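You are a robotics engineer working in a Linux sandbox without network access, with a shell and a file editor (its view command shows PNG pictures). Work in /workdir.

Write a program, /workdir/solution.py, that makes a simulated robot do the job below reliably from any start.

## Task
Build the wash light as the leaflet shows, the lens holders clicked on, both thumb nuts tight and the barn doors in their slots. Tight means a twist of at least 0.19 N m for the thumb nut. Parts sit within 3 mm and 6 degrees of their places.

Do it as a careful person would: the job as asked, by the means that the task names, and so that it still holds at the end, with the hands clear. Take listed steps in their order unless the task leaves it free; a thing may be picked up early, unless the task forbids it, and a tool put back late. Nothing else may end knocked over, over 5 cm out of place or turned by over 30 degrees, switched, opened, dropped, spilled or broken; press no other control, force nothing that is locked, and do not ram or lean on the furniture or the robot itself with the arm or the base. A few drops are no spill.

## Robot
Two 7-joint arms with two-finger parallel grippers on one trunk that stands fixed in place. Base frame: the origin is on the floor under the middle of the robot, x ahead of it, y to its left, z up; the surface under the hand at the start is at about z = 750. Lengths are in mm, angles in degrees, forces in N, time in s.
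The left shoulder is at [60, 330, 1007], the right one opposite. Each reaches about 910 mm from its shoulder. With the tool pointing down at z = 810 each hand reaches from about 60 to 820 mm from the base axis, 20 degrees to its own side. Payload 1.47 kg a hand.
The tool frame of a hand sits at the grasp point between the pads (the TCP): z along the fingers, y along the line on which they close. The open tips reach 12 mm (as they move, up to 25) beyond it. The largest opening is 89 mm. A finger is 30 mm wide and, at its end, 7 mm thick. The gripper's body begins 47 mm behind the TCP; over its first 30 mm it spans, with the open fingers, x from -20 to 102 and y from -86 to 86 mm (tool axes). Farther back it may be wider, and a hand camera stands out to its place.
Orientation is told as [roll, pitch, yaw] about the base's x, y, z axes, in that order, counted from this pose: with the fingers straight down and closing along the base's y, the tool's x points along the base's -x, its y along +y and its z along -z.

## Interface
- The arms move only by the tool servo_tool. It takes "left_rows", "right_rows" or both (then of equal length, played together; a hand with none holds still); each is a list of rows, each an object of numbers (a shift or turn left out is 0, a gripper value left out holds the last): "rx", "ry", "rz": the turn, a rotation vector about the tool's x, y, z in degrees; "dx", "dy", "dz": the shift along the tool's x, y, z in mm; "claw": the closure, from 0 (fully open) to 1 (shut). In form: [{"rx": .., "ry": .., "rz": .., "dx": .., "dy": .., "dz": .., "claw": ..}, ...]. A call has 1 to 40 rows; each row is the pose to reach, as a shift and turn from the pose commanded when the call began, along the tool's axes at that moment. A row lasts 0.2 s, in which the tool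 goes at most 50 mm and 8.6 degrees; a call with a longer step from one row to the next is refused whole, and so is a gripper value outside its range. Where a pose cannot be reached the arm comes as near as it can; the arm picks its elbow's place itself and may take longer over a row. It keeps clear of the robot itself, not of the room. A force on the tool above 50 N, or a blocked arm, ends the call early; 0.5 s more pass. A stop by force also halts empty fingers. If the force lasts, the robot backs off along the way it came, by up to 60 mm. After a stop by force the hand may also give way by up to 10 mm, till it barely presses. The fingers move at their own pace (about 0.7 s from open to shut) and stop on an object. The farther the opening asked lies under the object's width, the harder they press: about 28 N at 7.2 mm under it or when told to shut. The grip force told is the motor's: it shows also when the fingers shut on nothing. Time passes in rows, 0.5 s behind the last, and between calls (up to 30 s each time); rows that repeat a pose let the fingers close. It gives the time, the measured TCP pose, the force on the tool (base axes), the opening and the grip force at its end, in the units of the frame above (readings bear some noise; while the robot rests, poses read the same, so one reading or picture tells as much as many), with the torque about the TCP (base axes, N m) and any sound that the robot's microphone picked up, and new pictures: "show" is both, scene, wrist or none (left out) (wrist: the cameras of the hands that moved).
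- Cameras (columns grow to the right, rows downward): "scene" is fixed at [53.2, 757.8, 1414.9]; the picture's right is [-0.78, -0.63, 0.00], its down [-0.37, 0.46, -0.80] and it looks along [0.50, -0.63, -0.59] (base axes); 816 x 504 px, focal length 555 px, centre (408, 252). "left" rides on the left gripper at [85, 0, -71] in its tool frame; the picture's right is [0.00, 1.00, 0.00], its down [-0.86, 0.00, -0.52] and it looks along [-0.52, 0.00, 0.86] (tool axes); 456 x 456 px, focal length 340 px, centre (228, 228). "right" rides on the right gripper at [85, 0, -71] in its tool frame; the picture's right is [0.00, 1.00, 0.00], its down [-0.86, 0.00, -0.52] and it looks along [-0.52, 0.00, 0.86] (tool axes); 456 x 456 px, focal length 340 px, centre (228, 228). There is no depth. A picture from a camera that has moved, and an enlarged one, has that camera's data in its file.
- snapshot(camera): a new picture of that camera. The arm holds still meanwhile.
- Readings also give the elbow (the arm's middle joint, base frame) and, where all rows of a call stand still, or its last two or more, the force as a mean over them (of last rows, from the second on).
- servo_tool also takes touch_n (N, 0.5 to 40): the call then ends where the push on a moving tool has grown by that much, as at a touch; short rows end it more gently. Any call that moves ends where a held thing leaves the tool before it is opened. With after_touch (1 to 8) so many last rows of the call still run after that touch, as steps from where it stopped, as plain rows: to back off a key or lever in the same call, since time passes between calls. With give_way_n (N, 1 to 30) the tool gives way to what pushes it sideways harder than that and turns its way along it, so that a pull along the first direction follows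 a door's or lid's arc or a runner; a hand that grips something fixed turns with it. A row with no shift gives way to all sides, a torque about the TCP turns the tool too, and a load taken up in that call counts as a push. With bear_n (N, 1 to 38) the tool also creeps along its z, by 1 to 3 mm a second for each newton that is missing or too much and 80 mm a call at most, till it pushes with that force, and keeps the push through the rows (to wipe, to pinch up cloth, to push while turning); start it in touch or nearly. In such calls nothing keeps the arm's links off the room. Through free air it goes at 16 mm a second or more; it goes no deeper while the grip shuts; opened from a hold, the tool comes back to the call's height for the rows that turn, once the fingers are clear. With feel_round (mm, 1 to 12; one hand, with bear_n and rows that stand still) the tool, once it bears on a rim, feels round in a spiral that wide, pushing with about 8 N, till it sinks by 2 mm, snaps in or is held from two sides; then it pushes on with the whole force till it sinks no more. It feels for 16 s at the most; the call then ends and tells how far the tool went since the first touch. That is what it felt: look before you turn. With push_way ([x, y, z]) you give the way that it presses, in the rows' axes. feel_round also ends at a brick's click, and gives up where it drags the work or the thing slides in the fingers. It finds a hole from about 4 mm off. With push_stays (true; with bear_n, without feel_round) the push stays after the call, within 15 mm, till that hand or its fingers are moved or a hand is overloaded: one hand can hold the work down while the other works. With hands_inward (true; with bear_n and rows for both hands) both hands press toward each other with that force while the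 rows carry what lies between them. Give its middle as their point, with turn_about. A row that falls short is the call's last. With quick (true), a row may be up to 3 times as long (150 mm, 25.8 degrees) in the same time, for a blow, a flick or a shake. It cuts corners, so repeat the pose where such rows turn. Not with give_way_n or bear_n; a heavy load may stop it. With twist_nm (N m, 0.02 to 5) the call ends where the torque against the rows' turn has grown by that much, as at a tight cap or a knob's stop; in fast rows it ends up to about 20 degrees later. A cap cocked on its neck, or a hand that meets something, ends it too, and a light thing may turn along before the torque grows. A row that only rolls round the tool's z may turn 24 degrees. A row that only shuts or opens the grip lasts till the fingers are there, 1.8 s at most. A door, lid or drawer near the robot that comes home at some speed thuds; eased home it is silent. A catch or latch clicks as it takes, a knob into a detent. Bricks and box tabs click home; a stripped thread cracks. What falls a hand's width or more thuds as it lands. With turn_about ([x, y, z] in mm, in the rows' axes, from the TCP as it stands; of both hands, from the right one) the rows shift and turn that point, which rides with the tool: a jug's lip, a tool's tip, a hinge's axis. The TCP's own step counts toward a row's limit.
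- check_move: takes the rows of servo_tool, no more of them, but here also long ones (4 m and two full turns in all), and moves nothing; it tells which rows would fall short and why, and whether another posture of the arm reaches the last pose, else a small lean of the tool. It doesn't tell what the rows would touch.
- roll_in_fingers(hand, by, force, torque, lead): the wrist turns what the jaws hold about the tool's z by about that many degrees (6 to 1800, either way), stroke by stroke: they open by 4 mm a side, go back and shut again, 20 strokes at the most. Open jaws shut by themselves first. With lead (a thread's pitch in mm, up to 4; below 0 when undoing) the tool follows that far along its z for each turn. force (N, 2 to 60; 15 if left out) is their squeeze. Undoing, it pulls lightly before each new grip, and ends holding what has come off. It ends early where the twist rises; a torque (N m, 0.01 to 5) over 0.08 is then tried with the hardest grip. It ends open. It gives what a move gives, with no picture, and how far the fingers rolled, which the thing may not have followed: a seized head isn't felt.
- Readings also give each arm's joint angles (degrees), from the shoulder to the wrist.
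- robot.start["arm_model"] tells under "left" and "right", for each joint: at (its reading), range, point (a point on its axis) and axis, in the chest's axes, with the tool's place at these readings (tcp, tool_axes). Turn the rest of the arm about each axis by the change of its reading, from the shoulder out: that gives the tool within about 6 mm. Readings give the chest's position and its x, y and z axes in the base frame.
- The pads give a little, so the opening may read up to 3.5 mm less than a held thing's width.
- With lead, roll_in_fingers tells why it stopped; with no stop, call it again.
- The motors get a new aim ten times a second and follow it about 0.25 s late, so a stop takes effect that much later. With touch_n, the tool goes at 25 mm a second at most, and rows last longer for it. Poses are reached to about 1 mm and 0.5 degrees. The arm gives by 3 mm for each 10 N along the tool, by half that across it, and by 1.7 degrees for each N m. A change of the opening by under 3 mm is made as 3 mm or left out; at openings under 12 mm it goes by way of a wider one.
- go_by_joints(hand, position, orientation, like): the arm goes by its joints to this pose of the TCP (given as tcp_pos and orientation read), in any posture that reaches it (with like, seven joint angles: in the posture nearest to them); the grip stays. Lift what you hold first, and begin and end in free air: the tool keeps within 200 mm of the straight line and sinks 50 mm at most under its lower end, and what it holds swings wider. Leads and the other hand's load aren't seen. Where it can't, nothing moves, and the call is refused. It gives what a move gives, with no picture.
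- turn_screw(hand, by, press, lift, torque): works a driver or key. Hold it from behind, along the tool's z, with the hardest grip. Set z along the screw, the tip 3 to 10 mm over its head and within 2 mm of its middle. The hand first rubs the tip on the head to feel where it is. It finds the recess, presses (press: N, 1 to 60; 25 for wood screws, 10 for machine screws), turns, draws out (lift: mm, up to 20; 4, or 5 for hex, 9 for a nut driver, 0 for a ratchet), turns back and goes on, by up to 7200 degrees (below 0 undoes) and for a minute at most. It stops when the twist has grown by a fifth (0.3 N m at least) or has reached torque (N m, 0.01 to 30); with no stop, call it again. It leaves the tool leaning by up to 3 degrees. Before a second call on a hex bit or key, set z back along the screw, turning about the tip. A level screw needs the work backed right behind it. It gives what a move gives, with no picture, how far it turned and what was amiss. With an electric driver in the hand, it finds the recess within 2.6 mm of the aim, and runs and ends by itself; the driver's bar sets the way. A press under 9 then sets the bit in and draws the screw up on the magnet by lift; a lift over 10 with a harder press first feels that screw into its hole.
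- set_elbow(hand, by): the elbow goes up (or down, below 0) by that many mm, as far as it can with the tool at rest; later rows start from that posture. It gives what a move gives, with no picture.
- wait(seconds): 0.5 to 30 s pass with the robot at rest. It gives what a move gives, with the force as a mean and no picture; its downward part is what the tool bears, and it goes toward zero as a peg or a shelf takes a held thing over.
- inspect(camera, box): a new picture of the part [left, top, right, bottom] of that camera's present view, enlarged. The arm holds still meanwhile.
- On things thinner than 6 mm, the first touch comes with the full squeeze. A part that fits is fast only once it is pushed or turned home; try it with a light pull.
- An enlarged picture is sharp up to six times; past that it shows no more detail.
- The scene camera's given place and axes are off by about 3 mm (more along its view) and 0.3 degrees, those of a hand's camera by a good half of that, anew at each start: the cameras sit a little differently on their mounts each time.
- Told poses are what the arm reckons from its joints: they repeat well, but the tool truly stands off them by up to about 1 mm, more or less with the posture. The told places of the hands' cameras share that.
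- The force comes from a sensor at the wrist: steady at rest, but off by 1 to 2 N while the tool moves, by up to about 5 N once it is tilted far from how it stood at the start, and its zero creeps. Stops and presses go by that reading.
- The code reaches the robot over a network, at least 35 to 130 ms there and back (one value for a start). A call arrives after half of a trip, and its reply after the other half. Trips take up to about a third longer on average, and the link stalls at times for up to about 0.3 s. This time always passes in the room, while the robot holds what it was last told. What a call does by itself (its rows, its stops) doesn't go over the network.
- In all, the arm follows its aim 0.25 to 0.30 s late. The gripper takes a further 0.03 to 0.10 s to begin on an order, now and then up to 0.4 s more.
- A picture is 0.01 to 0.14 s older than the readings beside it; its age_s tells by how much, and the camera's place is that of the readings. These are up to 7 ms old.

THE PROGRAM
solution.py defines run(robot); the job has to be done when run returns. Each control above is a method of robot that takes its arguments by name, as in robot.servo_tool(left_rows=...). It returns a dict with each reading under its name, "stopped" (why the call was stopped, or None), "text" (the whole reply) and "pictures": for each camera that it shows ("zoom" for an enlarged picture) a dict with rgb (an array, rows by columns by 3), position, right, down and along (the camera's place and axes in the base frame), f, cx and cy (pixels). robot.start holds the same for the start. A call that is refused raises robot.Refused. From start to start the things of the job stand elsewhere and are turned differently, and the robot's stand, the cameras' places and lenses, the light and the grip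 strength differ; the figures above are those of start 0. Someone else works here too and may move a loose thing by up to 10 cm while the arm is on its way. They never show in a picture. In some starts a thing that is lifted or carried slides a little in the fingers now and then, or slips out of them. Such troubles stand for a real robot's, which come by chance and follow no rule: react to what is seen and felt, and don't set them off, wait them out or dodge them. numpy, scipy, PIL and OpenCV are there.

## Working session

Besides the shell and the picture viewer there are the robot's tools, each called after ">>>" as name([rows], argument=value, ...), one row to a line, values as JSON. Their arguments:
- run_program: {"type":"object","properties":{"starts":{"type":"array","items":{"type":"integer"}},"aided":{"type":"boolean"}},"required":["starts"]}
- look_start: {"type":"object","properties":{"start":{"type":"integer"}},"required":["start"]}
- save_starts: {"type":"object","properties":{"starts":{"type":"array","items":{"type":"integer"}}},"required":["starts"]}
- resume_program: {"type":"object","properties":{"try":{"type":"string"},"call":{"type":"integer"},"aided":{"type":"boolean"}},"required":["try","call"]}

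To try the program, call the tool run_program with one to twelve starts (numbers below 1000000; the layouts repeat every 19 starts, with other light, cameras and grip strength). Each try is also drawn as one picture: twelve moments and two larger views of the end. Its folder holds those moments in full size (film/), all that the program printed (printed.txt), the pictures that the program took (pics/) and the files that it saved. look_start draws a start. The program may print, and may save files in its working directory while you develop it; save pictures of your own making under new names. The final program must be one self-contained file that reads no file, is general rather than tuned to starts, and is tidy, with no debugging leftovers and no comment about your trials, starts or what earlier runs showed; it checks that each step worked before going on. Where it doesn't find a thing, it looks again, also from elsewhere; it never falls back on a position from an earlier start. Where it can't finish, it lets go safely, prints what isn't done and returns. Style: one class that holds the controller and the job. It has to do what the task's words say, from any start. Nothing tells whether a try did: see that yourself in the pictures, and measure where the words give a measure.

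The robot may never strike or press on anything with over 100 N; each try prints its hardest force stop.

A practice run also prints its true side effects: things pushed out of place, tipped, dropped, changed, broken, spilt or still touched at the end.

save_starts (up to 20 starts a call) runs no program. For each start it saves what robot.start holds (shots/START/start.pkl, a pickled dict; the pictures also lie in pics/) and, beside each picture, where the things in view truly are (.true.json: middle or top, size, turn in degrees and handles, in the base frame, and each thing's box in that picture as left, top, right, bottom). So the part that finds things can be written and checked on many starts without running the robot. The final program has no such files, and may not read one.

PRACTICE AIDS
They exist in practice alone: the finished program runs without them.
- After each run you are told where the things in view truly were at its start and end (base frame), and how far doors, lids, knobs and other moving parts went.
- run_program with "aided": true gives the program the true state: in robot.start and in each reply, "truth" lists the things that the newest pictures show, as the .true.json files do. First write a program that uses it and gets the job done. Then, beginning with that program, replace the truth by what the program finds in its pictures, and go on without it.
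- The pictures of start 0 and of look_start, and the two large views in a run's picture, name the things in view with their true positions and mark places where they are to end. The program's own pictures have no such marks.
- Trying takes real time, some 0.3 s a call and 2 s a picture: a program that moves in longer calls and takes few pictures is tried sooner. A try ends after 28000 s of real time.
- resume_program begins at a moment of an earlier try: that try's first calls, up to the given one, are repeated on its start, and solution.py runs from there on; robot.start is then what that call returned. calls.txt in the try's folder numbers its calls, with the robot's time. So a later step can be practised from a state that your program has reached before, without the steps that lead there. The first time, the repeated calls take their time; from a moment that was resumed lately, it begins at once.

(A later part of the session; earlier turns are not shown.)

```bash
cd /workdir; cat src/e_hand.py src/e_locate.py
```

```text
# ---------------------------------------------------------------- the hands' shape and reach

DOWN = np.diag([-1.0, 1.0, -1.0, 1.0])
SHOULDERS = {"left": np.array([60.0, 330.0, 1007.0]), "right": np.array([60.0, -330.0, 1007.0])}
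SIDES = {"left": 1, "right": -1}


def other_than(hand):
    return next(other for other in SIDES if other != hand)


def tool(xyz, yaw, lean=0.0):
    """A pose of the tool; a lean above zero lifts the side of its camera."""
    return pose(xyz, yaw, lean) @ DOWN


def closure(opening):
    return float(np.interp(opening, (0, 17.8, 36, 48.6, 61.9, 88.9), (1, 0.8, 0.6, 0.45, 0.3, 0)))


def tip_depth(opening):
    """How far the fingertips reach beyond the TCP."""
    return np.sqrt(55 ** 2 - ((opening - 18) / 2) ** 2) - 29.7


def fingers(opening):
    """Pads, their ribs and their links, in the tool frame."""
    tip, inner = tip_depth(opening), opening / 2
    return [block(half_x, half_y, low, high, (0, side * (inner + half_y)))
            for side in (-1, 1) for half_x, half_y, low, high in
            ((15, 3.5, tip - 42, tip), (13, 6.5, tip - 42, tip - 10), (16, 13, -60, tip - 36))]


def finger_mask(view, tcp, opening):
    """1 where a hand camera's picture is free of its own fingers and of its border."""
    mask = np.zeros(view.smooth.shape[:2], np.float32)
    mask[3:-3, 3:-3] = 1
    for box in fingers(opening):
        corners = [(box.x + x * box.a, box.y + y * box.b, z) for x in (-1, 1) for y in (-1, 1)
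                   for z in (box.low, box.high)]
        hull = cv2.convexHull(np.rint(project(view, apply(tcp, corners))[0]).astype(np.int32))
        cv2.fillConvexPoly(mask, hull, 0)
        cv2.polylines(mask, [hull], True, 0, 5)
    return mask


@functools.lru_cache(maxsize=64)
def underside(opening):
    """Points (tool frame) that span the hand's lower faces, with a margin under the body."""
    points = [np.c_[grid(np.linspace(-box.a, box.a, 7), np.linspace(-box.b, box.b, 3) + box.y), [box.high] * 21]
              for box in fingers(opening)]
    for xs, z in ((np.linspace(-22, 104, 16), -41), (np.linspace(-55, 115, 12), -72)):
        plan = grid(xs, np.linspace(-86, 86, 21))
        points.append(np.c_[plan, np.full(len(plan), z)])
    return np.vstack(points)


def hull_points(solid):
    """Points round the foot and the top of each piece of a solid."""
    return [np.vstack([np.c_[plan, np.full(len(plan), z)] for z in (piece.low, piece.high)])
            for piece in solid for plan in [perimeter(piece, 4)[0]]]


def grip_on(kind, lean):
    """The tool's pose in the frame of a part that it holds with this lean."""
    slope, tip = np.radians(lean), tip_depth(kind.width)
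    floor = PLATE if kind is COVER else 0
    tips = max(kind.tips, floor + 2.5 + 15 * abs(np.sin(slope)))
    return tool((0, 0, tips + 5 / np.cos(slope)), 0, lean) @ pose((0, 0, 5 - tip))


def hold_of(grip, width, by, merit):
    return SimpleNamespace(grip=grip, width=width, by=by, merit=merit)


def holds_on(kind):
    """Ways to take up a part that lies any way up: by its top, or by its foot from the side or below."""
    holds = [hold_of(grip_on(kind, lean), kind.width, "top", 4 - abs(lean) / 16) for lean in range(-32, 33, 8)]
    if kind is COVER:
        return holds
    tip, spin = tip_depth(kind.foot_width), pose(yaw=90 * is_door(kind))
    grips = [(spin @ tool((0, 0, kind.foot + 2.5), 0, side * lean) @ pose((-side * 17.5, 0, depth - tip)), depth)
             for side in (-1, 1) for lean in (range(45, 136, 5) if is_door(kind) else (90,))
             for depth in ((1.5, 3.5, 6, 10) if is_door(kind) else (3, 6, 10))]
    grips += [(spin @ tool((0, 0, kind.foot - tip), 0, 180), 10)]
    return holds + [hold_of(grip, kind.foot_width, "foot", np.sqrt(depth) - 1.5) for grip, depth in grips]


def pinches_on(kind):
    """Ways that only serve to lift a part out of a tight spot: from end to end, or across."""
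    if kind is COVER:
        return []
    widest = max(kind.model, key=lambda piece: piece.a)
    spots = [(pose((0, 0, widest.high / 2), roll=roll), widest.high) for roll in (-90, 90)]
    if is_door(kind):
        spots += [(pose((side * (kind.length - 12), 0, 58), turn, side * lean * np.cos(np.radians(turn))), kind.width)
                  for side in (-1, 1) for lean in (0, 45, 90) for turn in HALF_TURN]
        spots += [(pose((x, 0, 42.5), roll=roll), 58.3) for x in (-50, 50) for roll in (-90, 90) if kind is LONG_DOOR]
    else:
        spots += [(pose((0, 0, (widest.low + widest.high) / 2), 0, lean), kind.width) for lean in range(0, 360, 60)]
    return [hold_of(spot @ tool((0, 0, 0), 0, lean) @ pose((aside, 0, depth - tip_depth(width))), width, "side",
                    np.sqrt(depth) - abs(aside) / 8 - 1)
            for spot, width in spots for lean in (-20, 0, 20) for aside in (-10, 0, 10) for depth in (0.8, 3.5, 8)]


def between(start, goal, share):
    """The pose at this share of the straight way from one pose to another."""
    turn = Rotation.from_matrix(start[:3, :3].T @ goal[:3, :3]).as_rotvec()
    frame = shifted(start, share * (goal[:3, 3] - start[:3, 3]))
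    frame[:3, :3] = start[:3, :3] @ Rotation.from_rotvec(share * turn).as_matrix()
    return frame


def difference(start, goal):
    """Shift (mm) and turn (degrees) from one pose to another, along the axes of the first."""
    change = inverse(start) @ goal
    return change[:3, 3], Rotation.from_matrix(change[:3, :3]).as_rotvec(degrees=True)


def spare_reach(hand, frame):
    """How much farther the arm could stretch at this pose of its tool."""
    axis = frame[:3, 2]
    arm = frame[:3, 3] - 247 * axis - SHOULDERS[hand]
    along = arm @ axis
    return 649 - np.hypot(np.linalg.norm(arm - along * axis) - 76, along)


def bearing(hand, frame):
    x, y, _ = frame[:3, 3] - SHOULDERS[hand]
    return np.degrees(np.arctan2(y, x))


def wrist_turn(hand, frame):
    """About how far the last joint is from the middle of its range."""
    return wrap(heading(frame) - bearing(hand, frame) - 180)


def within_reach(hand, frame, spare=10.0):
    """The pose, drawn toward the shoulder as far as it must be."""
    inward = -pose(yaw=bearing(hand, frame))[:3, 0]
    for _ in range(60):
        if spare_reach(hand, frame) >= spare:
            break
        frame = shifted(frame, 3 * inward)
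    return frame


def sweep(hand, start, goal, bow=0.0):
    """Poses from start to goal that swing about the shoulder, bowed to one side by so much."""
    ends = [(apart(frame[:3, 3], SHOULDERS[hand]), bearing(hand, frame), wrist_turn(hand, frame), frame[2, 3])
            for frame in (start, goal)]
    leans = [pose(yaw=-heading(frame)) @ shifted(frame, -frame[:3, 3]) for frame in (start, goal)]
    turned = abs(ends[1][1] + ends[1][2] - ends[0][1] - ends[0][2])
    length = apart(start[:3, 3], goal[:3, 3])
    count = int(max(np.hypot(length, 2.4 * bow) / 25, turned / 7.5)) + 1
    aside, path = np.cross(goal[:3, 3] - start[:3, 3], (0, 0, 1)) / max(length, 1), []
    for share in np.linspace(0, 1, count + 1):
        radius, way, turn, z = np.multiply(ends[0], 1 - share) + np.multiply(ends[1], share)
        x, y, _ = SHOULDERS[hand] + radius * pose(yaw=way)[:3, 0] + bow * np.sin(np.pi * share) * aside
        path.append(pose((x, y, z), way + turn + 180) @ between(*leans, share))
    return path


# ---------------------------------------------------------------- a map of heights

CELL, CORNER, SHAPE = 2.0, np.array([0.0, -800.0]), (550, 800)
MARGINS = (2, 4, 6, 10, 14)


def cells(points):
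    index = np.rint((np.asarray(points)[..., :2] - CORNER) / CELL).astype(int)
    return np.clip(index[..., 0], 0, SHAPE[0] - 1), np.clip(index[..., 1], 0, SHAPE[1] - 1)


def around(spot, radius):
    return np.hypot(*(CELL * np.indices(SHAPE) + (CORNER - spot[:2])[:, None, None])) < radius


def grown(chart, margin):
    size = 2 * int(margin / CELL) + 1
    return cv2.dilate(chart, cv2.getStructuringElement(cv2.MORPH_ELLIPSE, (size, size)))


def clear_levels(path, points, heights):
    """How high the tool must be along a path for these points of it to pass over the heights."""
    levels = [frame[2, 3] + 14 + np.max(heights[cells(placed)] - placed[:, 2])
              for frame in path for placed in [apply(frame, points)]]
    return ndimage.maximum_filter1d(levels, 3)


def thing_of(kind, frame, base=None, fallen=False):
    """A thing on the bench, or on the housing or the rack as its base; fallen if not ready to be built in."""
    return SimpleNamespace(kind=kind, frame=frame, base=base, fallen=fallen)


def with_things(heights, things):
    """A map of heights with the solids of these things added."""
    heights = heights.copy()
    for thing in things:
        for points in hull_points(thing.kind.solid):
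            points, mask = apply(thing.frame, points), np.zeros(SHAPE, np.uint8)
            cv2.fillConvexPoly(mask, cv2.convexHull(np.stack(cells(points)[::-1], 1).astype(np.int32)), 1)
            heights[mask > 0] = np.maximum(heights[mask > 0], points[:, 2].max())
    return heights


def backdrop(views, floor, things):
    """The bench's free top, and the heights of what stands behind it: a bin, the leaning leaflet."""
    bare = (plan_view(views, "bare", floor, CORNER, SHAPE, CELL) > 0.25).astype(np.float32)
    taken = with_things(np.zeros(SHAPE, np.float32), things) > 0
    top = (ndimage.binary_opening(bare > 0, iterations=3) | taken).astype(np.float32)
    top, rows = ndimage.binary_fill_holes(grown(1 - grown(top, 36), 36) == 0), np.arange(SHAPE[0])[:, None]
    foot = np.maximum.accumulate(rows * top)
    heights = np.clip((rows - foot) * CELL * 1.45, 0, 270) * (foot > 0)
    blue = ndimage.binary_opening(plan_view(views, "blue", floor, CORNER, SHAPE, CELL) > 0.4, iterations=5)
    heights = np.maximum(heights, 135 * grown(blue.astype(np.float32), 8))
    return top & (heights == 0), (floor + heights).astype(np.float32)


# ---------------------------------------------------------------- finding a part that lies any way up

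def middle_of(kind):
    return np.array([0, 0, kind.solid[0].high / 2])


def size_of(kind):
    return np.hypot(kind.solid[0].a, middle_of(kind)[2])


def whole_model(kind):
    return kind.model + HOLDER_INSIDE * (kind is HOLDER)


def turned(frame, kind, x):
    """A part's frame, shifted by three numbers and turned about its middle by three more."""
    middle = pose(middle_of(kind))
    return shifted(frame, x[:3]) @ middle @ pose((0, 0, 0), x[5], x[4], x[3]) @ inverse(middle)


def outline_table(kind, count=400, samples=48):
    """Directions all round a part and its outline as seen from each: places about its middle, tangents."""
    z = np.linspace(-1, 1, count)
    angle = 2.39996 * np.arange(count)
    ways, table = np.c_[np.sqrt(1 - z * z)[:, None] * np.c_[np.cos(angle), np.sin(angle)], z], []
    for eye in middle_of(kind) + 320 * ways:
        rows = outline(kind.model, eye, 1.5 + size_of(kind) / 15)
        rows = rows[~filled(kind.model, sight_lines(rows[:, :3], eye)).any(1)]
        table.append(rows[np.linspace(0, len(rows) - 1, samples).astype(int), :6] - np.r_[middle_of(kind), 0, 0, 0])
    return ways.astype(np.float32), np.array(table, np.float32)


def clues(view, kind, things, heights, top):
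    """What a picture tells of a part: where it has its colour, its edges, and how deep it sees."""
    warp = plane_warp(view, heights.min(), CORNER, CELL)
    known = 1 - cv2.warpPerspective(top.astype(np.uint8), warp, view.open.shape[::-1], flags=cv2.INTER_NEAREST)
    alike = [thing for thing in things if thing.kind is kind or (thing.kind is not RACK and kind is not NUT)]
    for points in (apply(thing.frame, points) for thing in alike for points in hull_points(thing.kind.solid)):
        pixels, depth = project(view, points)
        if depth.min() > 20:
            cv2.fillConvexPoly(known, cv2.convexHull(np.rint(pixels).astype(np.int32)), 1)
    colour = colours(view)[kind.colour]
    slope = sum(unit * cv2.Sobel(view.smooth, cv2.CV_32F, *order) / 8 for unit, order in ((1, (1, 0)), (1j, (0, 1))))
    edge = np.sum(slope ** 2, 2)
    contrast = np.sqrt(abs(edge)) / (2.5 + 0.03 * np.linalg.norm(view.smooth, axis=2))
    edge *= ramp(contrast, 0.3, 1.5) / (abs(edge) + 1e-6)
    maps = np.dstack([colour * (1 - 0.75 * known) - 1.5 * (1 - colour), edge.real, edge.imag]) * view.open[..., None]
    eye, hidden = view.camera[:3, 3], heights.copy()
    row, column = (eye[:2] - CORNER) / CELL
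    for share in np.arange(0.01, 0.5, 0.01):
        warp = np.array([[1 - share, 0, share * column], [0, 1 - share, share * row]])
        ahead = cv2.warpAffine(heights, warp, SHAPE[::-1], flags=cv2.INTER_NEAREST | cv2.WARP_INVERSE_MAP)
        hidden = np.maximum(hidden, (ahead - share * eye[2]) / (1 - share))
    return SimpleNamespace(view=view, maps=maps.astype(np.float32), hidden=hidden - 4)


def likeness(table, turns, middles, all_clues, blur):
    """How well a part with these turns (matrices) and middles would agree with the pictures."""
    ways, outlines = table
    turns, middles = turns.astype(np.float32), middles.astype(np.float32)[:, None]
    scores = np.zeros(len(turns))
    for clue in all_clues:
        maps = cv2.GaussianBlur(clue.maps, (0, 0), blur)
        rows = outlines[np.argmax(((clue.view.camera[:3, 3] - middles) @ turns)[:, 0] @ ways.T, 1)]
        places, tangents = rows[..., :3] @ turns.transpose(0, 2, 1), rows[..., 3:] @ turns.transpose(0, 2, 1)
        points = middles + places
        pixels, centres = project(clue.view, points)[0], project(clue.view, middles)[0]
        along = (project(clue.view, points + tangents)[0] - pixels) @ [1, 1j]
        along = along ** 2 / (abs(along) ** 2 + 0.1)
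        edges = sample(maps, pixels)
        merit = -(1 + blur / 2) * (edges[..., 1] * along.real + edges[..., 2] * along.imag)
        merit += sum(sample(maps[..., 0], centres + share * (pixels - centres)) for share in (0.5, 0.85)) / 2
        scores += np.mean(merit * (points[..., 2] > clue.hidden[cells(points)]), 1)
    return scores / min(len(all_clues), 5)


def resting_levels(kind, turns, middles, heights):
    """How high the middle of a part with these turns lies when it rests on the heights."""
    points = np.vstack(hull_points([piece for piece in kind.model if piece.form != "hole"]))
    points = (points[::1 + len(points) // 60] - middle_of(kind)) @ turns.transpose(0, 2, 1)
    return np.max(heights[cells(middles[:, None] + 0.85 * points)] - points[..., 2], 1)


def first_guesses(kind, all_clues, heights, region, rng, count=24000):
    """Turns and middles for a part: at rest on something, and where the pictures have its colour."""
    size, places = size_of(kind), np.argwhere(region)
    plan = CORNER + CELL * places[rng.integers(len(places), size=30 * count)]
    low, high = heights[cells(plan)], grown(heights, size)[cells(plan)]
    middles = np.c_[plan, low + rng.random(len(plan)) * np.minimum(high - low + size, 2.5 * size)]
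    votes = sum(sample(clue.maps[..., 0], project(clue.view, middles.reshape(30, -1, 3))[0]).ravel()
                * (middles[:, 2] > clue.hidden[cells(middles)]) for clue in all_clues)
    chance = np.clip(votes - 0.2, 1e-4, 2) ** 1.5
    middles = middles[rng.choice(len(middles), count, p=chance / chance.sum())] + rng.normal(0, 1.5, (count, 3))
    tilts = np.where(rng.random(count) < 0.6, rng.choice([0, 180, 90, 90, 90, 90], count), rng.uniform(0, 180, count))
    if kind is COVER:
        tilts = abs(rng.normal(0, 15, count))
    spins = rng.uniform(0, 360, count) * (rng.random(count) < (0.35 if is_door(kind) else 1))
    angles = np.c_[spins, tilts, rng.uniform(0, 360, count)]
    turns = Rotation.from_euler("zxz", angles, degrees=True).as_matrix()
    resting = resting_levels(kind, turns, middles, heights)
    middles[:, 2] = np.where(abs(resting - middles[:, 2]) < 0.8 * size, resting, middles[:, 2])
    return turns, middles


def best_and_varied(scores, turns, middles, size, count, alike):
    """The indices of so many of the best guesses, with no more than so many that are alike."""
    sorts = np.rint(np.c_[middles[:, :2] / size, 0.8 * turns[:, :, 2]])
    taken, chosen = collections.Counter(), []
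    for index in np.argsort(-scores):
        taken[sorts[index].tobytes()] += 1
        chosen += [index] * (taken[sorts[index].tobytes()] <= alike)
        if len(chosen) == count:
            break
    return chosen


def good_guesses(kind, table, all_clues, heights, region, known, rng):
    """Search by chance and refinement: a few scores and frames, none with its middle at a known place."""
    size = size_of(kind)

    def rated(turns, middles, step):
        fresh = np.all([np.linalg.norm(middles - place, axis=1) > radius for place, radius in known], 0)
        blur = 0.7 + step * (0.8 + size / 20)
        return likeness(table, turns, middles, all_clues, blur) * fresh * region[cells(middles)]

    turns, middles = first_guesses(kind, all_clues, heights, region, rng)
    scores = rated(turns, middles, 1)
    for count, alike, step in ((400, 6, 1), (250, 4, 0.8), (150, 3, 0.6), (100, 2, 0.5), (60, 2, 0.35),
                               (40, 1, 0.25), (25, 1, 0.15), (16, 1, 0.1)):
        best = best_and_varied(scores, turns, middles, size, count, alike)
        shape = len(best), 5000 // len(best)
        changes = rng.normal(0, step, (*shape, 6)) * np.linspace(0, 1, shape[1])[:, None]
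        swings = Rotation.from_rotvec(0.4 * changes[..., 3:].reshape(-1, 3)).as_matrix().reshape(*shape, 3, 3)
        turns, middles = turns[best, None] @ swings, middles[best, None] + (3 + size / 8) * changes[..., :3]
        scores = rated(turns.reshape(-1, 3, 3), middles.reshape(-1, 3), step).reshape(shape)
        best = np.arange(len(best)), scores.argmax(1)
        turns, middles, scores = turns[best], middles[best], scores[best]
    return [(scores[i], np.vstack([np.c_[turns[i], middles[i] - turns[i] @ middle_of(kind)], (0, 0, 0, 1)]))
            for i in best_and_varied(scores, turns, middles, size, 8, 1)]


def locate(kind, views, things, heights, top, region, rng, least=0.6):
    """The frame of a part that is not one of these things and lies in a region of the bench's top, or None."""
    table, core = outline_table(kind), -grown(-heights, 6)
    all_clues = [clues(view, kind, things, heights, top) for view in views]
    known = [(apply(thing.frame, middle_of(kind)), 10) for thing in things if thing.kind is kind]
    blockers, found = [(thing.kind.solid[:1], thing.frame) for thing in things], []
    for _ in range(3):
        guesses = good_guesses(kind, table, all_clues, heights, region, known, rng)
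        known.append((apply(guesses[0][1], middle_of(kind)), 22))
        guesses += [(score, turned(frame, kind, (0, 0, 0, 180, 0, 0))) for score, frame in guesses if kind is HOLDER]
        for score, start in guesses:
            fitted = fit(whole_model(kind), views, lambda x, _: turned(start, kind, x), (1.2, 1.2, 1.2, 3, 3, 3),
                         blockers, reach=5.0, gap=1.5 + size_of(kind) / 50)
            middle = apply(fitted.frame, middle_of(kind))
            sunk = resting_levels(kind, fitted.frame[None, :3, :3], middle[None], core)[0] - middle[2]
            merit = fitted.support + 0.15 * min(score, 1.2) - 0.04 * np.clip(sunk - 1.5, 0, 4)
            found.append((merit * ramp(fitted.count, 30, 90), fitted.frame))
        merit, frame = max(found, key=lambda option: option[0])
        print("  locate", round(merit, 2), apply(frame, middle_of(kind)).round(), round(slant(frame)))  #DEV
        if merit > 0.8:
            break
    return frame if merit > least else None
```

```bash
cd /workdir; sed -n 1,290p src/f_robot.py
```

```text
# ---------------------------------------------------------------- the controller and the job

class Setback(Exception):
    """A step did not work; it can be tried again."""


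class WashLight:
    SURVEY = ((300, 160, 1100, 10, 0), (560, 170, 1100, 10, 0), (700, 230, 1090, 165, 20),
              (600, 360, 1100, 60, 0), (330, 330, 1100, 70, 0))
    BENCH = (530, 50), (380, 620)
    LEANS = (0, 8, -8, 16, -16, 24, 32)
    LOOK = 65.0
    TORQUE = 0.28
    MEETING = 400.0, 0.0, 1030.0
    PATIENCE = 24

    def __init__(self, robot):
        self.robot, self.readings = robot, dict(robot.start)
        self.mounts = {hand: inverse(self.tcp(hand)) @ camera_of(robot.start["pictures"][hand]) for hand in SIDES}
        self.bench = {hand: np.array([80.0, 118.0, 102.0]) for hand in SIDES}
        self.floor = 750.0
        self.top, self.ground = None, np.full(SHAPE, self.floor, np.float32)
        self.housing = self.rack = self.held = None
        self.loose, self.strayed, self.built, self.slack, self.shunned, self.sounds = [], [], [], [], [], []
        self.steps = [list(step) for step in STEPS]
        self.parked, self.last_seen, self.rng = set(), {}, np.random.default_rng(0)

    # ------------------------------------------------------------ readings and moves

    def call(self, control, **arguments):
        try:
            reply = getattr(self.robot, control)(**arguments)
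        except self.robot.Refused as refusal:
            raise Setback(f"a move was refused: {refusal}") from refusal
        self.readings.update(reply)
        self.sounds += [sound for sound in ("snap", "click", "pop", "crack") if sound in str(reply.get("heard"))]
        return reply

    def tcp(self, hand):
        roll, pitch, yaw = self.readings[hand + "_orientation"]
        return pose(self.readings[hand + "_tcp_pos"], yaw, pitch, roll) @ DOWN

    def opening(self, hand):
        return self.readings[hand + "_grip_width"]

    def holds(self, hand):
        return self.held is not None and self.held.hand == hand

    def play(self, hand, rows, **options):
        """Run rows; a part that has left the fingers meanwhile is a setback."""
        reply = self.call("servo_tool", **{hand + "_rows": rows}, **options)
        if self.holds(hand) and (abs(self.opening(hand) - self.held.width) > min(3.0, 0.6 * self.held.width)):
            self.strayed.append(thing_of(self.held.kind, self.tcp(hand) @ self.held.frame))
            self.held = None
            raise Setback("it slipped out of the fingers")
        return reply

    def move(self, hand, goals, step=40.0, opening=None, **options):
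        """Go straight through these poses; tells whether the move was stopped."""
        poses, here, turned = [], self.tcp(hand), 0.0
        for goal in goals:
            shift, turn = (np.linalg.norm(part) for part in difference(here, goal))
            count = int(max(shift / step, turn / 7.6)) + 1
            poses += [between(here, goal, (i + 1) / count) for i in range(count)]
            here, turned = goal, turned + turn
        size = 20 if turned > 150 else 40
        grip = {} if opening is None else {"claw": closure(opening)}
        for first in range(0, len(poses), size):
            if first and np.linalg.norm(difference(self.tcp(hand), poses[first - 1])[0]) > 8:
                return True
            rows = [dict(zip(("dx", "dy", "dz", "rx", "ry", "rz"), map(float, np.r_[difference(self.tcp(hand), goal)])),
                         **grip) for goal in poses[first:first + size]]
            if self.play(hand, rows, **options)["stopped"]:
                return True
        return False

    def rise(self, hand, by, step=30.0):
        path = [within_reach(hand, shifted(self.tcp(hand), (0, 0, by * share)), 2) for share in (0.4, 1)]
        self.move(hand, path, step)

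    def set_fingers(self, hand, opening):
        return self.call("servo_tool", **{hand + "_rows": [{"claw": closure(opening)}]})

    def bear(self, hand, force, rows, **options):
        """Push straight down with this force for so many rows."""
        down = [float(value) for value in -self.tcp(hand)[2, :3]]
        reply = self.play(hand, [{"dz": 0.0}] * rows, bear_n=force, push_way=down, **options)
        self.log(hand, "bear %s %s" % (force, options), reply)  #DEV
        return reply

    def ease(self, hand):
        """Take the push off, so that the arm does not spring when the fingers open."""
        if self.readings[hand + "_wrist_force"][2] > 4:
            self.bear(hand, 1.5, 6, give_way_n=1)

    def release(self, hand):
        self.ease(hand)
        width, self.held = self.held.width, None
        self.set_fingers(hand, max(width + 8, 14))
        self.rise(hand, 45, 9.0)

    def travel(self, hand, goal, opening=None):
        """Go to a pose through free air, no higher than needed to clear what stands on the way."""
        self.park(other_than(hand))
        self.parked.discard(hand)
        self.swing(hand, goal, opening)

    def free_route(self, hand, goal, opening):
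        """The way of an empty hand: over all that stands between here and the goal."""
        path = sweep(hand, self.tcp(hand), goal)
        points = np.vstack([underside(self.opening(hand)), underside(self.opening(hand) if opening is None else opening)])
        levels = np.maximum(clear_levels(path, points, grown(self.heights(), 24)), [frame[2, 3] for frame in path])
        levels = np.minimum(np.maximum.accumulate(levels), np.maximum.accumulate(levels[::-1])[::-1])
        return [shifted(frame, (0, 0, z - frame[2, 3])) for frame, z in zip(path, levels)]

    def carrying_route(self, hand, goal):
        """The way of a held part: low and over the bare bench, where it comes to least harm if it falls."""
        part = apply(self.held.frame, np.vstack(hull_points(self.held.kind.solid)))
        points, heights = np.vstack([underside(self.held.width), part]), grown(self.heights(), 20)
        crowded = grown(((heights > self.floor + 5) | ~self.top).astype(np.float32), 20)
        routes = []
        for bow in (0, 40, -40, 80, -80, 130, -130):
            path = sweep(hand, self.tcp(hand), goal, bow)
            levels = clear_levels(path, points, heights)
            levels[[0, -1]] = np.maximum(levels[[0, -1]], (path[0][2, 3], path[-1][2, 3]))
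            path = [shifted(frame, (0, 0, z - frame[2, 3])) for frame, z in zip(path, levels)]
            if bow == 0 or all(spare_reach(hand, frame) > 10 and abs(wrist_turn(hand, frame)) < 160
                               and apart(frame[:3, 3], SHOULDERS[hand]) > 260 for frame in path):
                under = [apply(frame, part) for frame in path]
                risk = sum(1 + 4 * crowded[cells(at)].mean() + 12 * np.mean(~self.top[cells(at)])
                           + (at[:, 2].min() - self.floor) / 50 for at in under)
                routes.append((risk, path))
        return min(routes, key=lambda route: route[0])[1]

    def swing(self, hand, goal, opening=None):
        if self.holds(hand):
            path = [within_reach(hand, frame) for frame in self.carrying_route(hand, goal)]
            stopped = self.move(hand, [path[0], *path], 26.0) or self.move(hand, [goal], 5.0, touch_n=10)
        else:
            self.straighten(hand, 55)
            path = [within_reach(hand, frame) for frame in self.free_route(hand, goal, opening)]
            stopped = self.move(hand, [path[0], *path, path[-1], goal], 40.0, opening)
        if not stopped and self.at(hand, goal, 12.0) and not self.at(hand, goal, 2.0):
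            self.move(hand, [goal])
        if stopped and self.top is not None:
            self.strayed += self.bases_near(goal[:3, 3])
        if stopped or not self.at(hand, goal, 4.0):
            self.shunned.append((hand, goal))
            self.straighten(hand, 20)
            raise Setback("the arm does not get there")

    def at(self, hand, goal, tolerance):
        shift, turn = difference(self.tcp(hand), goal)
        return np.linalg.norm(shift) < tolerance and np.linalg.norm(turn) < tolerance / 2

    def straighten(self, hand, twist):
        """If the arm is twisted by more than this, bring its elbow back over the line to the hand."""
        joints, side = self.readings[hand + "_joint angles"], SIDES[hand]
        if abs(joints[2]) < twist:
            return
        lack = self.floor + 240 + 60 * self.holds(hand) - self.tcp(hand)[2, 3]
        if lack > 0:
            self.rise(hand, lack, 40.0)
        here = self.tcp(hand)
        like = [-side * bearing(hand, here), 10, 0, joints[3], 0, 70, side * wrist_turn(hand, here)]
        with contextlib.suppress(Setback):
            self.call("go_by_joints", hand=hand, position=list(self.readings[hand + "_tcp_pos"]),
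                      orientation=list(self.readings[hand + "_orientation"]), like=[float(angle) for angle in like])

    def park(self, hand):
        if hand not in self.parked:
            self.swing(hand, tool((290, 560 * SIDES[hand], 1040), 110 * SIDES[hand]))
            self.straighten(hand, 30)
            self.parked.add(hand)

    # ------------------------------------------------------------ looking

    def look(self, hand):
        """A picture of a hand's camera, taken when the arm has come to rest."""
        picture = self.play(hand, [{"dz": 0.0}], show="wrist")["pictures"][hand]
        smooth = cv2.GaussianBlur(np.asarray(picture["rgb"], np.float32), (0, 0), 0.6)
        bench = bench_colour(smooth)
        self.bench[hand] = self.bench[hand] if bench is None else bench
        view = SimpleNamespace(hand=hand, tcp=self.tcp(hand), camera=self.tcp(hand) @ self.mounts[hand],
                               f=picture["f"], centre=np.array([picture["cx"], picture["cy"]]), smooth=smooth,
                               bench=self.bench[hand], colours=None)
        view.open = finger_mask(view, view.tcp, self.opening(hand))
        return view

    def looks_from(self, lookouts):
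        """Pictures from these hands and poses, as far as the arms get there."""
        views = []
        for hand, goal in lookouts:
            try:
                self.travel(hand, goal, None if self.holds(hand) else 89)
                views.append(self.look(hand))
            except Setback:
                self.back_off()
        if not views:
            raise Setback("the arm does not get to where it would look from")
        return views

    def lookouts(self):
        """Hands and poses whose pictures cover the whole bench."""
        return [(hand, tool((x, side * y, z), side * yaw, lean))
                for hand, side in SIDES.items() for x, y, z, yaw, lean in self.SURVEY]

    def lookouts_over(self, spot, height, turns, hand=None, back=0.0):
        """A hand and poses from which it sees a spot from several sides, standing back by so much."""
        hand = hand or max(SIDES, key=lambda name: 60 * (name not in self.parked) - apart(spot, SHOULDERS[name]))
        over = within_reach(hand, tool((spot[0], spot[1], self.floor + height), 0), 25)
        turns = sorted(turns, key=lambda turn: -turn * wrist_turn(hand, self.tcp(hand)))
        poses = [tool(over[:3, 3], bearing(hand, over) + 180 + turn) @ pose((back, 0, 0)) for turn in turns]
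        return [(hand, within_reach(hand, frame, 20)) for frame in poses]

    def calibrate(self, hand):
        """Find how the camera truly sits on its hand by looking at the housing from four sides."""
        lookouts = self.lookouts_over(self.housing[:3, 3], BOARD + 130, (-140, -50, 40, 130), hand)
        views = self.looks_from(lookouts)
        housing = self.find_big(HOUSING, views, self.housing[:3, 3], (130, 130))
        if housing is None:
            raise Setback("the housing is not where it was")

        def place(x, view):
            return view.camera @ inverse(view.camera @ pose(x[4:7], *x[7:10])) @ nudged(housing, x[:4])

        found = fit(HOUSING.model, views, place, (3, 3, 0.4, 1, 2.2, 2.2, 2.2, 0.17, 0.17, 0.17), gap=2.5)
        print("calib", hand, found.x.round(2), round(found.support, 2))  #DEV
        if found.support < 0.7:
            raise Setback("the housing looks different from side to side")
        self.mounts[hand] = self.mounts[hand] @ pose(found.x[4:7], *found.x[7:10])
        self.housing = nudged(housing, found.x[:4])
        return views

    def find_big(self, kind, views, middle, half, height=0.0):
        """The frame of the housing, the cover or the rack, or None."""
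        doors = [(thing.kind, inverse(self.rack) @ thing.frame) for thing in self.on(kind) if kind is RACK]
        plates = [apply(place, grid(np.linspace(-0.8, 0.8, 6) * door.length, (0,), (0,)))[:, :2] for door, place in doors]
        pattern = kind.pattern + [("dark", 70, np.vstack(plates))] if doors else kind.pattern
        for _, frame in matches(pattern, views, self.floor + height, middle, half, 3):
            found = measure(kind, frame, views, blockers=[(door.model, frame @ place) for door, place in doors])
            if found.support > 0.55:
                return shifted(found.frame, (0, 0, -found.x[2]))
        return None

    def find_small(self, kind, views, middle, half):
        """Note the parts of a kind that stand free on the bench and are not known yet."""
        heights, found = self.heights(), []
        for score, frame in matches(kind.pattern, views, self.floor, middle, half, 10):
            if score > 0.35 and heights[cells(frame[:3, 3])] < self.floor + 5:
                fitted = measure(kind, frame, views)
                if fitted.support > 0.45 and score + fitted.support > 1.05:
                    found.append((score + fitted.support, fitted.frame))
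        found.sort(key=lambda match: -match[0])
        self.loose += [thing_of(kind, frame) for _, frame in found[:self.unseen(kind)]]

    def find_base(self, kind, views, middle, half):
        """Look for the housing or the rack in these pictures; tells whether it was found."""
        covered = kind is HOUSING and any(part is COVER for part, _ in self.built)
        frame = self.find_big(COVER if covered else kind, views, middle, half, COVER_FOOT * covered)
        if frame is None:
            return False
        frame = frame @ pose((0, 0, -COVER_FOOT * covered))
        flipped = kind is HOUSING and abs(wrap(heading(frame) - heading(self.housing))) > 90
        self.shift(kind, frame @ pose(yaw=180 * flipped))
        return True

    def search_base(self, kind, spot):
        """Look for the housing or the rack round the spot where it was last, then over the whole bench."""
        print("  search", kind.name, np.round(spot))  #DEV
        views = self.looks_from(self.lookouts_over(spot, 290, (-100, 100), self.held and self.held.hand))
        if self.find_base(kind, views, spot, (170, 170)):
            return
        if not self.find_base(kind, views + self.looks_from(self.lookouts()), *self.BENCH):
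            raise Setback(f"the {kind.name} is not to be seen")

    def look_round(self, kind, spot):
        """Look at a spot from all sides for a part of a kind, and note it; tells whether it is there."""
        turns = np.arange(-140, 141, 70) + self.rng.uniform(-12, 12)
        views = self.looks_from(self.lookouts_over(spot, 200 + size_of(kind), turns, back=70))
        for base in self.bases_near(spot):
            self.find_base(base.kind, views, base.frame[:3, 3], (60, 60))
        near = self.top & around(spot, 190)
        frame = self.find_big(COVER, views, spot, (150, 150)) if kind is COVER else None
        if frame is None and near.any():
            frame = locate(kind, views, self.things(), self.heights(), self.top, near, self.rng)
        if frame is not None:
            self.note(kind, frame)
```

```bash
cd /workdir; sed -n 291,560p src/f_robot.py
```

```text
        return frame is not None

    def search(self, kind, spot):
        """Look for a part round the spot where it was last, then over the whole bench."""
        print("  search", kind.name, np.round(spot))  #DEV
        if self.look_round(kind, spot):
            return
        views, region = self.looks_from(self.lookouts()), self.top.copy()
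        for _ in range(2):
            frame = locate(kind, views, self.things(), self.heights(), self.top, region, self.rng, 0.3)
            if frame is not None:
                spot = apply(frame, middle_of(kind))
                if self.look_round(kind, spot):
                    return
                region &= ~around(spot, 100)
        raise Setback(f"the {kind.name} is not to be seen")

    def take_stock(self):
        """Find the housing, set the cameras right on it, and find all the parts."""
        views = self.looks_from(self.lookouts())
        self.housing = self.find_big(HOUSING, views, *self.BENCH)
        if self.housing is None:
            raise Setback("the housing is not to be seen")
        close = [view for hand in reversed(SIDES) for view in self.calibrate(hand)]
        for view in views + close:
            view.camera = view.tcp @ self.mounts[view.hand]
        self.housing = with_yoke(self.housing, close)
        self.rack = pose()
        self.loose = [thing_of(door, pose((0, y, RACK_FLOOR)), RACK) for door, y in RACKED]
        if not self.find_base(RACK, views, *self.BENCH):
            self.search_base(RACK, self.housing[:3, 3])
        cover = self.find_big(COVER, views, *self.BENCH)
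        self.loose += [] if cover is None else [thing_of(COVER, cover)]
        self.top, self.ground = backdrop(views, self.floor, self.things())
        for kind in (HOLDER, LENS, SPACER, NUT):
            self.find_small(kind, views, *self.BENCH)
        print("stock", [(t.kind.name[-6:], *t.frame[:2, 3].round().astype(int).tolist()) for t in self.loose])  #DEV

    # ------------------------------------------------------------ what is known of the bench

    def unseen(self, kind):
        """How many parts of a kind are still wanted and not found."""
        wanted = sum(wanted is kind for step in self.steps for wanted, _ in step)
        return max(0, wanted - sum(thing.kind is kind for thing in self.loose))

    def present_step(self):
        return next((step for step in self.steps if step), [])

    def count_in(self, index):
        """Note that a part of the leaflet's present step is in its seat."""
        kind, seat = self.present_step().pop(index)
        self.built.append((kind, seat))
        self.slack += [seat] * (kind is NUT)

    def count_out(self, kind, seat):
        """Note that a part is no longer in its seat."""
        self.built = [(other, place) for other, place in self.built if not np.allclose(place, seat)]
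        self.slack = [place for place in self.slack if not np.allclose(place, seat)]
        for step, listed in zip(self.steps, STEPS):
            step += [(other, place) for other, place in listed if np.allclose(place, seat)]
        self.strayed.append(thing_of(kind, self.housing @ seat))

    def note(self, kind, frame):
        """Note a part that has been found again: in its seat, standing on the bench, or fallen."""
        if kind is SPACER and slant(frame) > 90:
            frame = turned(frame, kind, (0, 0, 0, 180, 0, 0))
        if kind.symmetry is ANY_TURN:
            frame = frame @ pose(yaw=np.degrees(np.arctan2(frame[2, 1], frame[2, 0])))
        print("  noted", kind.name, apply(frame, middle_of(kind)).round(), "tilt", round(slant(frame)))  #DEV
        for index, (wanted, seat) in enumerate(self.present_step()):
            off = inverse(self.housing @ seat) @ frame
            square = kind.symmetry is ANY_TURN or abs(wrap(heading(off), 180)) < 5
            if wanted is kind and square and slant(off) < 6 and seated(kind, off[:3, 3]):
                if kind is not HOLDER or self.press_home(seat) or off[2, 3] < 1:
                    return self.count_in(index)
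        if slant(frame) < 7 and frame[2, 3] < self.floor + 3 and not is_door(kind):
            self.loose.append(thing_of(kind, pose((*frame[:2, 3], self.floor), heading(frame))))
        else:
            on_housing = np.all(abs(apply(inverse(self.housing) @ frame, middle_of(kind))[:2]) < (90, 66))
            self.loose.append(thing_of(kind, frame, HOUSING if on_housing else None, True))

    def on(self, base):
        return [thing for thing in self.loose if thing.base is base]

    def shift(self, base, frame):
        """Note that the housing or the rack stands at this frame, with what is on it."""
        change = frame @ inverse(self.rack if base is RACK else self.housing)
        for thing in self.on(base):
            thing.frame = change @ thing.frame
        self.rack, self.housing = (frame, self.housing) if base is RACK else (self.rack, frame)

    def forget(self, thing):
        self.loose = [other for other in self.loose if other is not thing]

    def lose(self, thing):
        self.forget(thing)
        self.strayed.append(thing)

    def things(self):
        """All that stands on the bench."""
        things = [thing_of(kind, frame) for kind, frame in ((HOUSING, self.housing), (RACK, self.rack))
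                  if frame is not None]
        return things + self.loose + [thing_of(kind, self.housing @ seat) for kind, seat in self.built]

    def bases_near(self, spot):
        return [base for base in self.things()[:2] if apart(base.frame[:3, 3], spot) < 190]

    def heights(self, without=None):
        return with_things(self.ground, [thing for thing in self.things() if thing is not without])

    def room(self, without=None):
        """A map of how far the bench is bare round each place."""
        return CELL * ndimage.distance_transform_edt(self.top & (self.heights(without) < self.floor + 1))

    def charts(self, without=None):
        heights = self.heights(without)
        return [grown(heights, margin) for margin in MARGINS]

    # ------------------------------------------------------------ choosing how to hold a part

    def rate(self, hand, goal, points, charts, lift):
        """How good a pose of the tool is for working; below -100 if it will not do."""
        spare = min(spare_reach(hand, goal), spare_reach(hand, shifted(goal, (0, 0, lift))))
        turn, radius = abs(wrist_turn(hand, goal)), apart(goal[:3, 3], SHOULDERS[hand])
        if spare < 7 or turn > 155:
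            return -1000.0
        placed = apply(goal, points)
        index = cells(placed)
        room = sum(bool(np.all(placed[:, 2] > chart[index])) for chart in charts)
        shunned = sum(name == hand and apart(frame[:3, 3], goal[:3, 3]) < 30
                      and abs(wrap(heading(frame) - heading(goal))) < 50 for name, frame in self.shunned)
        if room == 0:
            return -1000.0
        return (3 * np.sqrt(room) - max(0, 40 - spare) / 15 - max(0, 300 - radius) / 25
                - max(0, turn - 120) / 25 - 5 * shunned)

    def put_poses(self, hand, kind, seat, grip, charts):
        """For each turn of the grip about the seat's upright, how good the tool's pose is."""
        points, rated = underside(kind.width + 8), {}
        inward = self.housing[:2, 3] - seat[:2, 3]
        for turn in kind.turns:
            goal = seat @ pose((0, 0, kind.stop), turn) @ grip
            sight = goal[:2, 0] @ inward / max(np.linalg.norm(inward), 20)
            rated[turn] = self.rate(hand, goal, points, charts, kind.entry - kind.stop + 25) + 1.2 * sight
        return rated

    def choose(self, kind, seat):
        """The best part, hand, grip and turn for filling a seat; with no seat, for picking up."""
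        options, puts, seat_charts = [], {}, self.charts()
        for thing in [thing for thing in self.loose if thing.kind is kind and not thing.fallen]:
            charts, points = self.charts(thing), underside(kind.opening)
            for hand, lean in itertools.product(SIDES, self.LEANS):
                grip = grip_on(kind, lean)
                if (hand, lean) not in puts:
                    puts[hand, lean] = (dict.fromkeys(kind.turns, 0.0) if seat is None
                                        else self.put_poses(hand, kind, seat, grip, seat_charts))
                for turn in kind.turns:
                    put = max(((turn + more) % 360 for more in kind.symmetry), key=puts[hand, lean].get)
                    goal = thing.frame @ pose(yaw=turn) @ grip
                    score = (self.rate(hand, goal, points, charts, self.LOOK) + puts[hand, lean][put]
                             - abs(lean) / 5 - 0.5 * (hand in self.parked)
                             - abs(wrap(heading(goal) - heading(self.tcp(hand)))) / 400)
                    if score > -100:
                        options.append(SimpleNamespace(score=score, thing=thing, hand=hand, turn=put - turn,
                                                       grip=pose(yaw=turn) @ grip, width=kind.width,
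                                                       opening=kind.opening, by="top"))
        return max(options, key=lambda option: option.score, default=None)

    def best_seat(self, hand, kind, grip, charts):
        """The best free seat for a part in this grip: its score, and the part's frame on the housing."""
        return max(((score, seat @ pose(yaw=turn)) for wanted, seat in sum(self.steps, []) if wanted is kind
                    for turn, score in self.put_poses(hand, kind, self.housing @ seat, grip, charts).items()
                    if turn in kind.symmetry), key=lambda option: option[0])

    def door_lean(self, hand, kind, charts):
        """The best lean for this hand to set a door in with, and its score."""
        rated = {lean: self.best_seat(hand, kind, grip_on(kind, lean), charts)[0] - abs(lean) / 5
                 for lean in self.LEANS}
        return max(rated.items(), key=lambda option: option[1])

    def upright_hand(self, seat, tips, opening):
        """The best hand and turn for working straight down on a seat, with the fingertips so high over it."""
        charts, points = self.charts(), underside(opening)
        inward = (self.housing - self.housing @ seat)[:2, 3]
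        goals = {turn: self.housing @ seat @ tool((0, 0, tips + tip_depth(opening)), turn) for turn in ANY_TURN}
        rated = {(hand, turn): self.rate(hand, goal, points[points[:, 2] < 0], charts, 25)
                 - 0.5 * (hand in self.parked) + goal[:2, 0] @ inward / 50
                 for hand in SIDES for turn, goal in goals.items()}
        if max(rated.values()) < -100:
            raise Setback("no hand reaches it upright")
        return max(rated, key=rated.get)

    def hold_options(self, thing, holds, charts):
        """The ways in which a hand can get these holds on a fallen part, each with its score."""
        kind, turns = thing.kind, [pose(yaw=turn) for turn in thing.kind.turns]
        sets_in = {hand: not is_door(kind) or self.door_lean(hand, kind, charts)[1] > -100 for hand in SIDES}
        for hold, turn in itertools.product(holds, turns):
            grip = turn @ hold.grip
            goal = thing.frame @ grip
            for hand in SIDES if slant(goal @ DOWN) < 47 else ():
                rating, room = max((self.rate(hand, goal, underside(hold.width + room), charts, 30) + room / 6, room)
                                   for room in (16, 11, 7))
                if rating < -100:
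                    continue
                if hold.by == "top":
                    useful = kind.symmetry is ANY_TURN or self.best_seat(hand, kind, grip, charts)[0] > -100
                else:
                    useful = hold.by == "foot" and sets_in[other_than(hand)]
                score = rating + hold.merit + 8 * useful - slant(goal @ DOWN) / 10 - 6 * abs(goal[2, 1])
                yield SimpleNamespace(score=score, thing=thing, hand=hand, grip=grip, width=hold.width,
                                      opening=hold.width + room, by=hold.by)

    def choose_hold(self, thing):
        """The best hand and grip for taking up a fallen part, or None."""
        charts = self.charts(thing)
        options = list(self.hold_options(thing, holds_on(thing.kind), charts))
        if all(option.score < 11 for option in options):
            options += self.hold_options(thing, pinches_on(thing.kind), charts)
        return max(options, key=lambda option: option.score, default=None)

    def choose_push(self, thing):
        """The best hand, pose and stroke for pushing a part along the bench to where there is more room, or None."""
        hull = apply(thing.frame, np.vstack(hull_points(thing.kind.solid)))
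        middle = np.r_[apply(thing.frame, middle_of(thing.kind))[:2], self.floor + 1]
        room, points, options = self.room(thing), underside(0), []
        before, after = self.charts(), self.charts(thing)
        for way, length in itertools.product(np.c_[ring(1, 16), np.zeros(16)], (45, 80, 120)):
            blocked = [np.mean(room[cells(hull + share * length * way)] == 0) for share in (0, 0.3, 0.6, 1)]
            if max(blocked) > blocked[0] + 0.08:
                continue
            start = middle - (np.max((middle - hull) @ way) + 20) * way
            for hand, yaw, lean in itertools.product(SIDES, range(0, 360, 30), (0, 20, 35)):
                goal = tool(start, yaw, lean) @ pose((15 * (lean > 0), 0, -tip_depth(0)))
                rating = min(self.rate(hand, shifted(goal, part * length * way), points, after if part else before, 40)
                             for part in (0, 0.3, 0.6, 1))
                score = rating + min(room[cells(middle + length * way)], 130) / 10 - lean / 15
                options.append(SimpleNamespace(score=score, hand=hand, goal=goal, stroke=length * way))
        return max((option for option in options if option.score > -100), key=lambda option: option.score, default=None)

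    def free_place(self, hand):
        """A clear place on the bench for the held part, if possible one that both hands reach."""
        held, size, rest = self.held, size_of(self.held.kind), pose()
        hull = np.vstack(hull_points(held.kind.solid))
        if held.by != "top":
            rest = DOWN @ held.frame
            rest = shifted(rest, -np.r_[apply(rest, middle_of(held.kind))[:2], apply(rest, hull)[:, 2].min()])
        room, charts, options = self.room(), self.charts(), []
        points = np.vstack([underside(held.width + 8), apply(held.frame, hull)])
        for x, y in grid(range(260, 760, 20), range(-500, 501, 20)):
            if room[cells((x, y))] > min(size + 12, 70):
                spare = min(spare_reach(name, tool((x, y, self.floor + 100), 0)) for name in SIDES)
                options.append((min(room[cells((x, y))] - size, 70) + min(spare, 50) / 2
                                - apart((x, y), self.tcp(hand)[:3, 3]) / 20, x, y))
        for _, x, y in sorted(options, reverse=True):
            rated = {turn: self.rate(hand, pose((x, y, self.floor + 8), turn) @ rest @ inverse(held.frame), points,
                                     charts, 40) for turn in ANY_TURN}
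            if max(rated.values()) > 0:
                return pose((x, y, self.floor), max(rated, key=rated.get)) @ rest
        raise Setback("there is no room to put it down")
```

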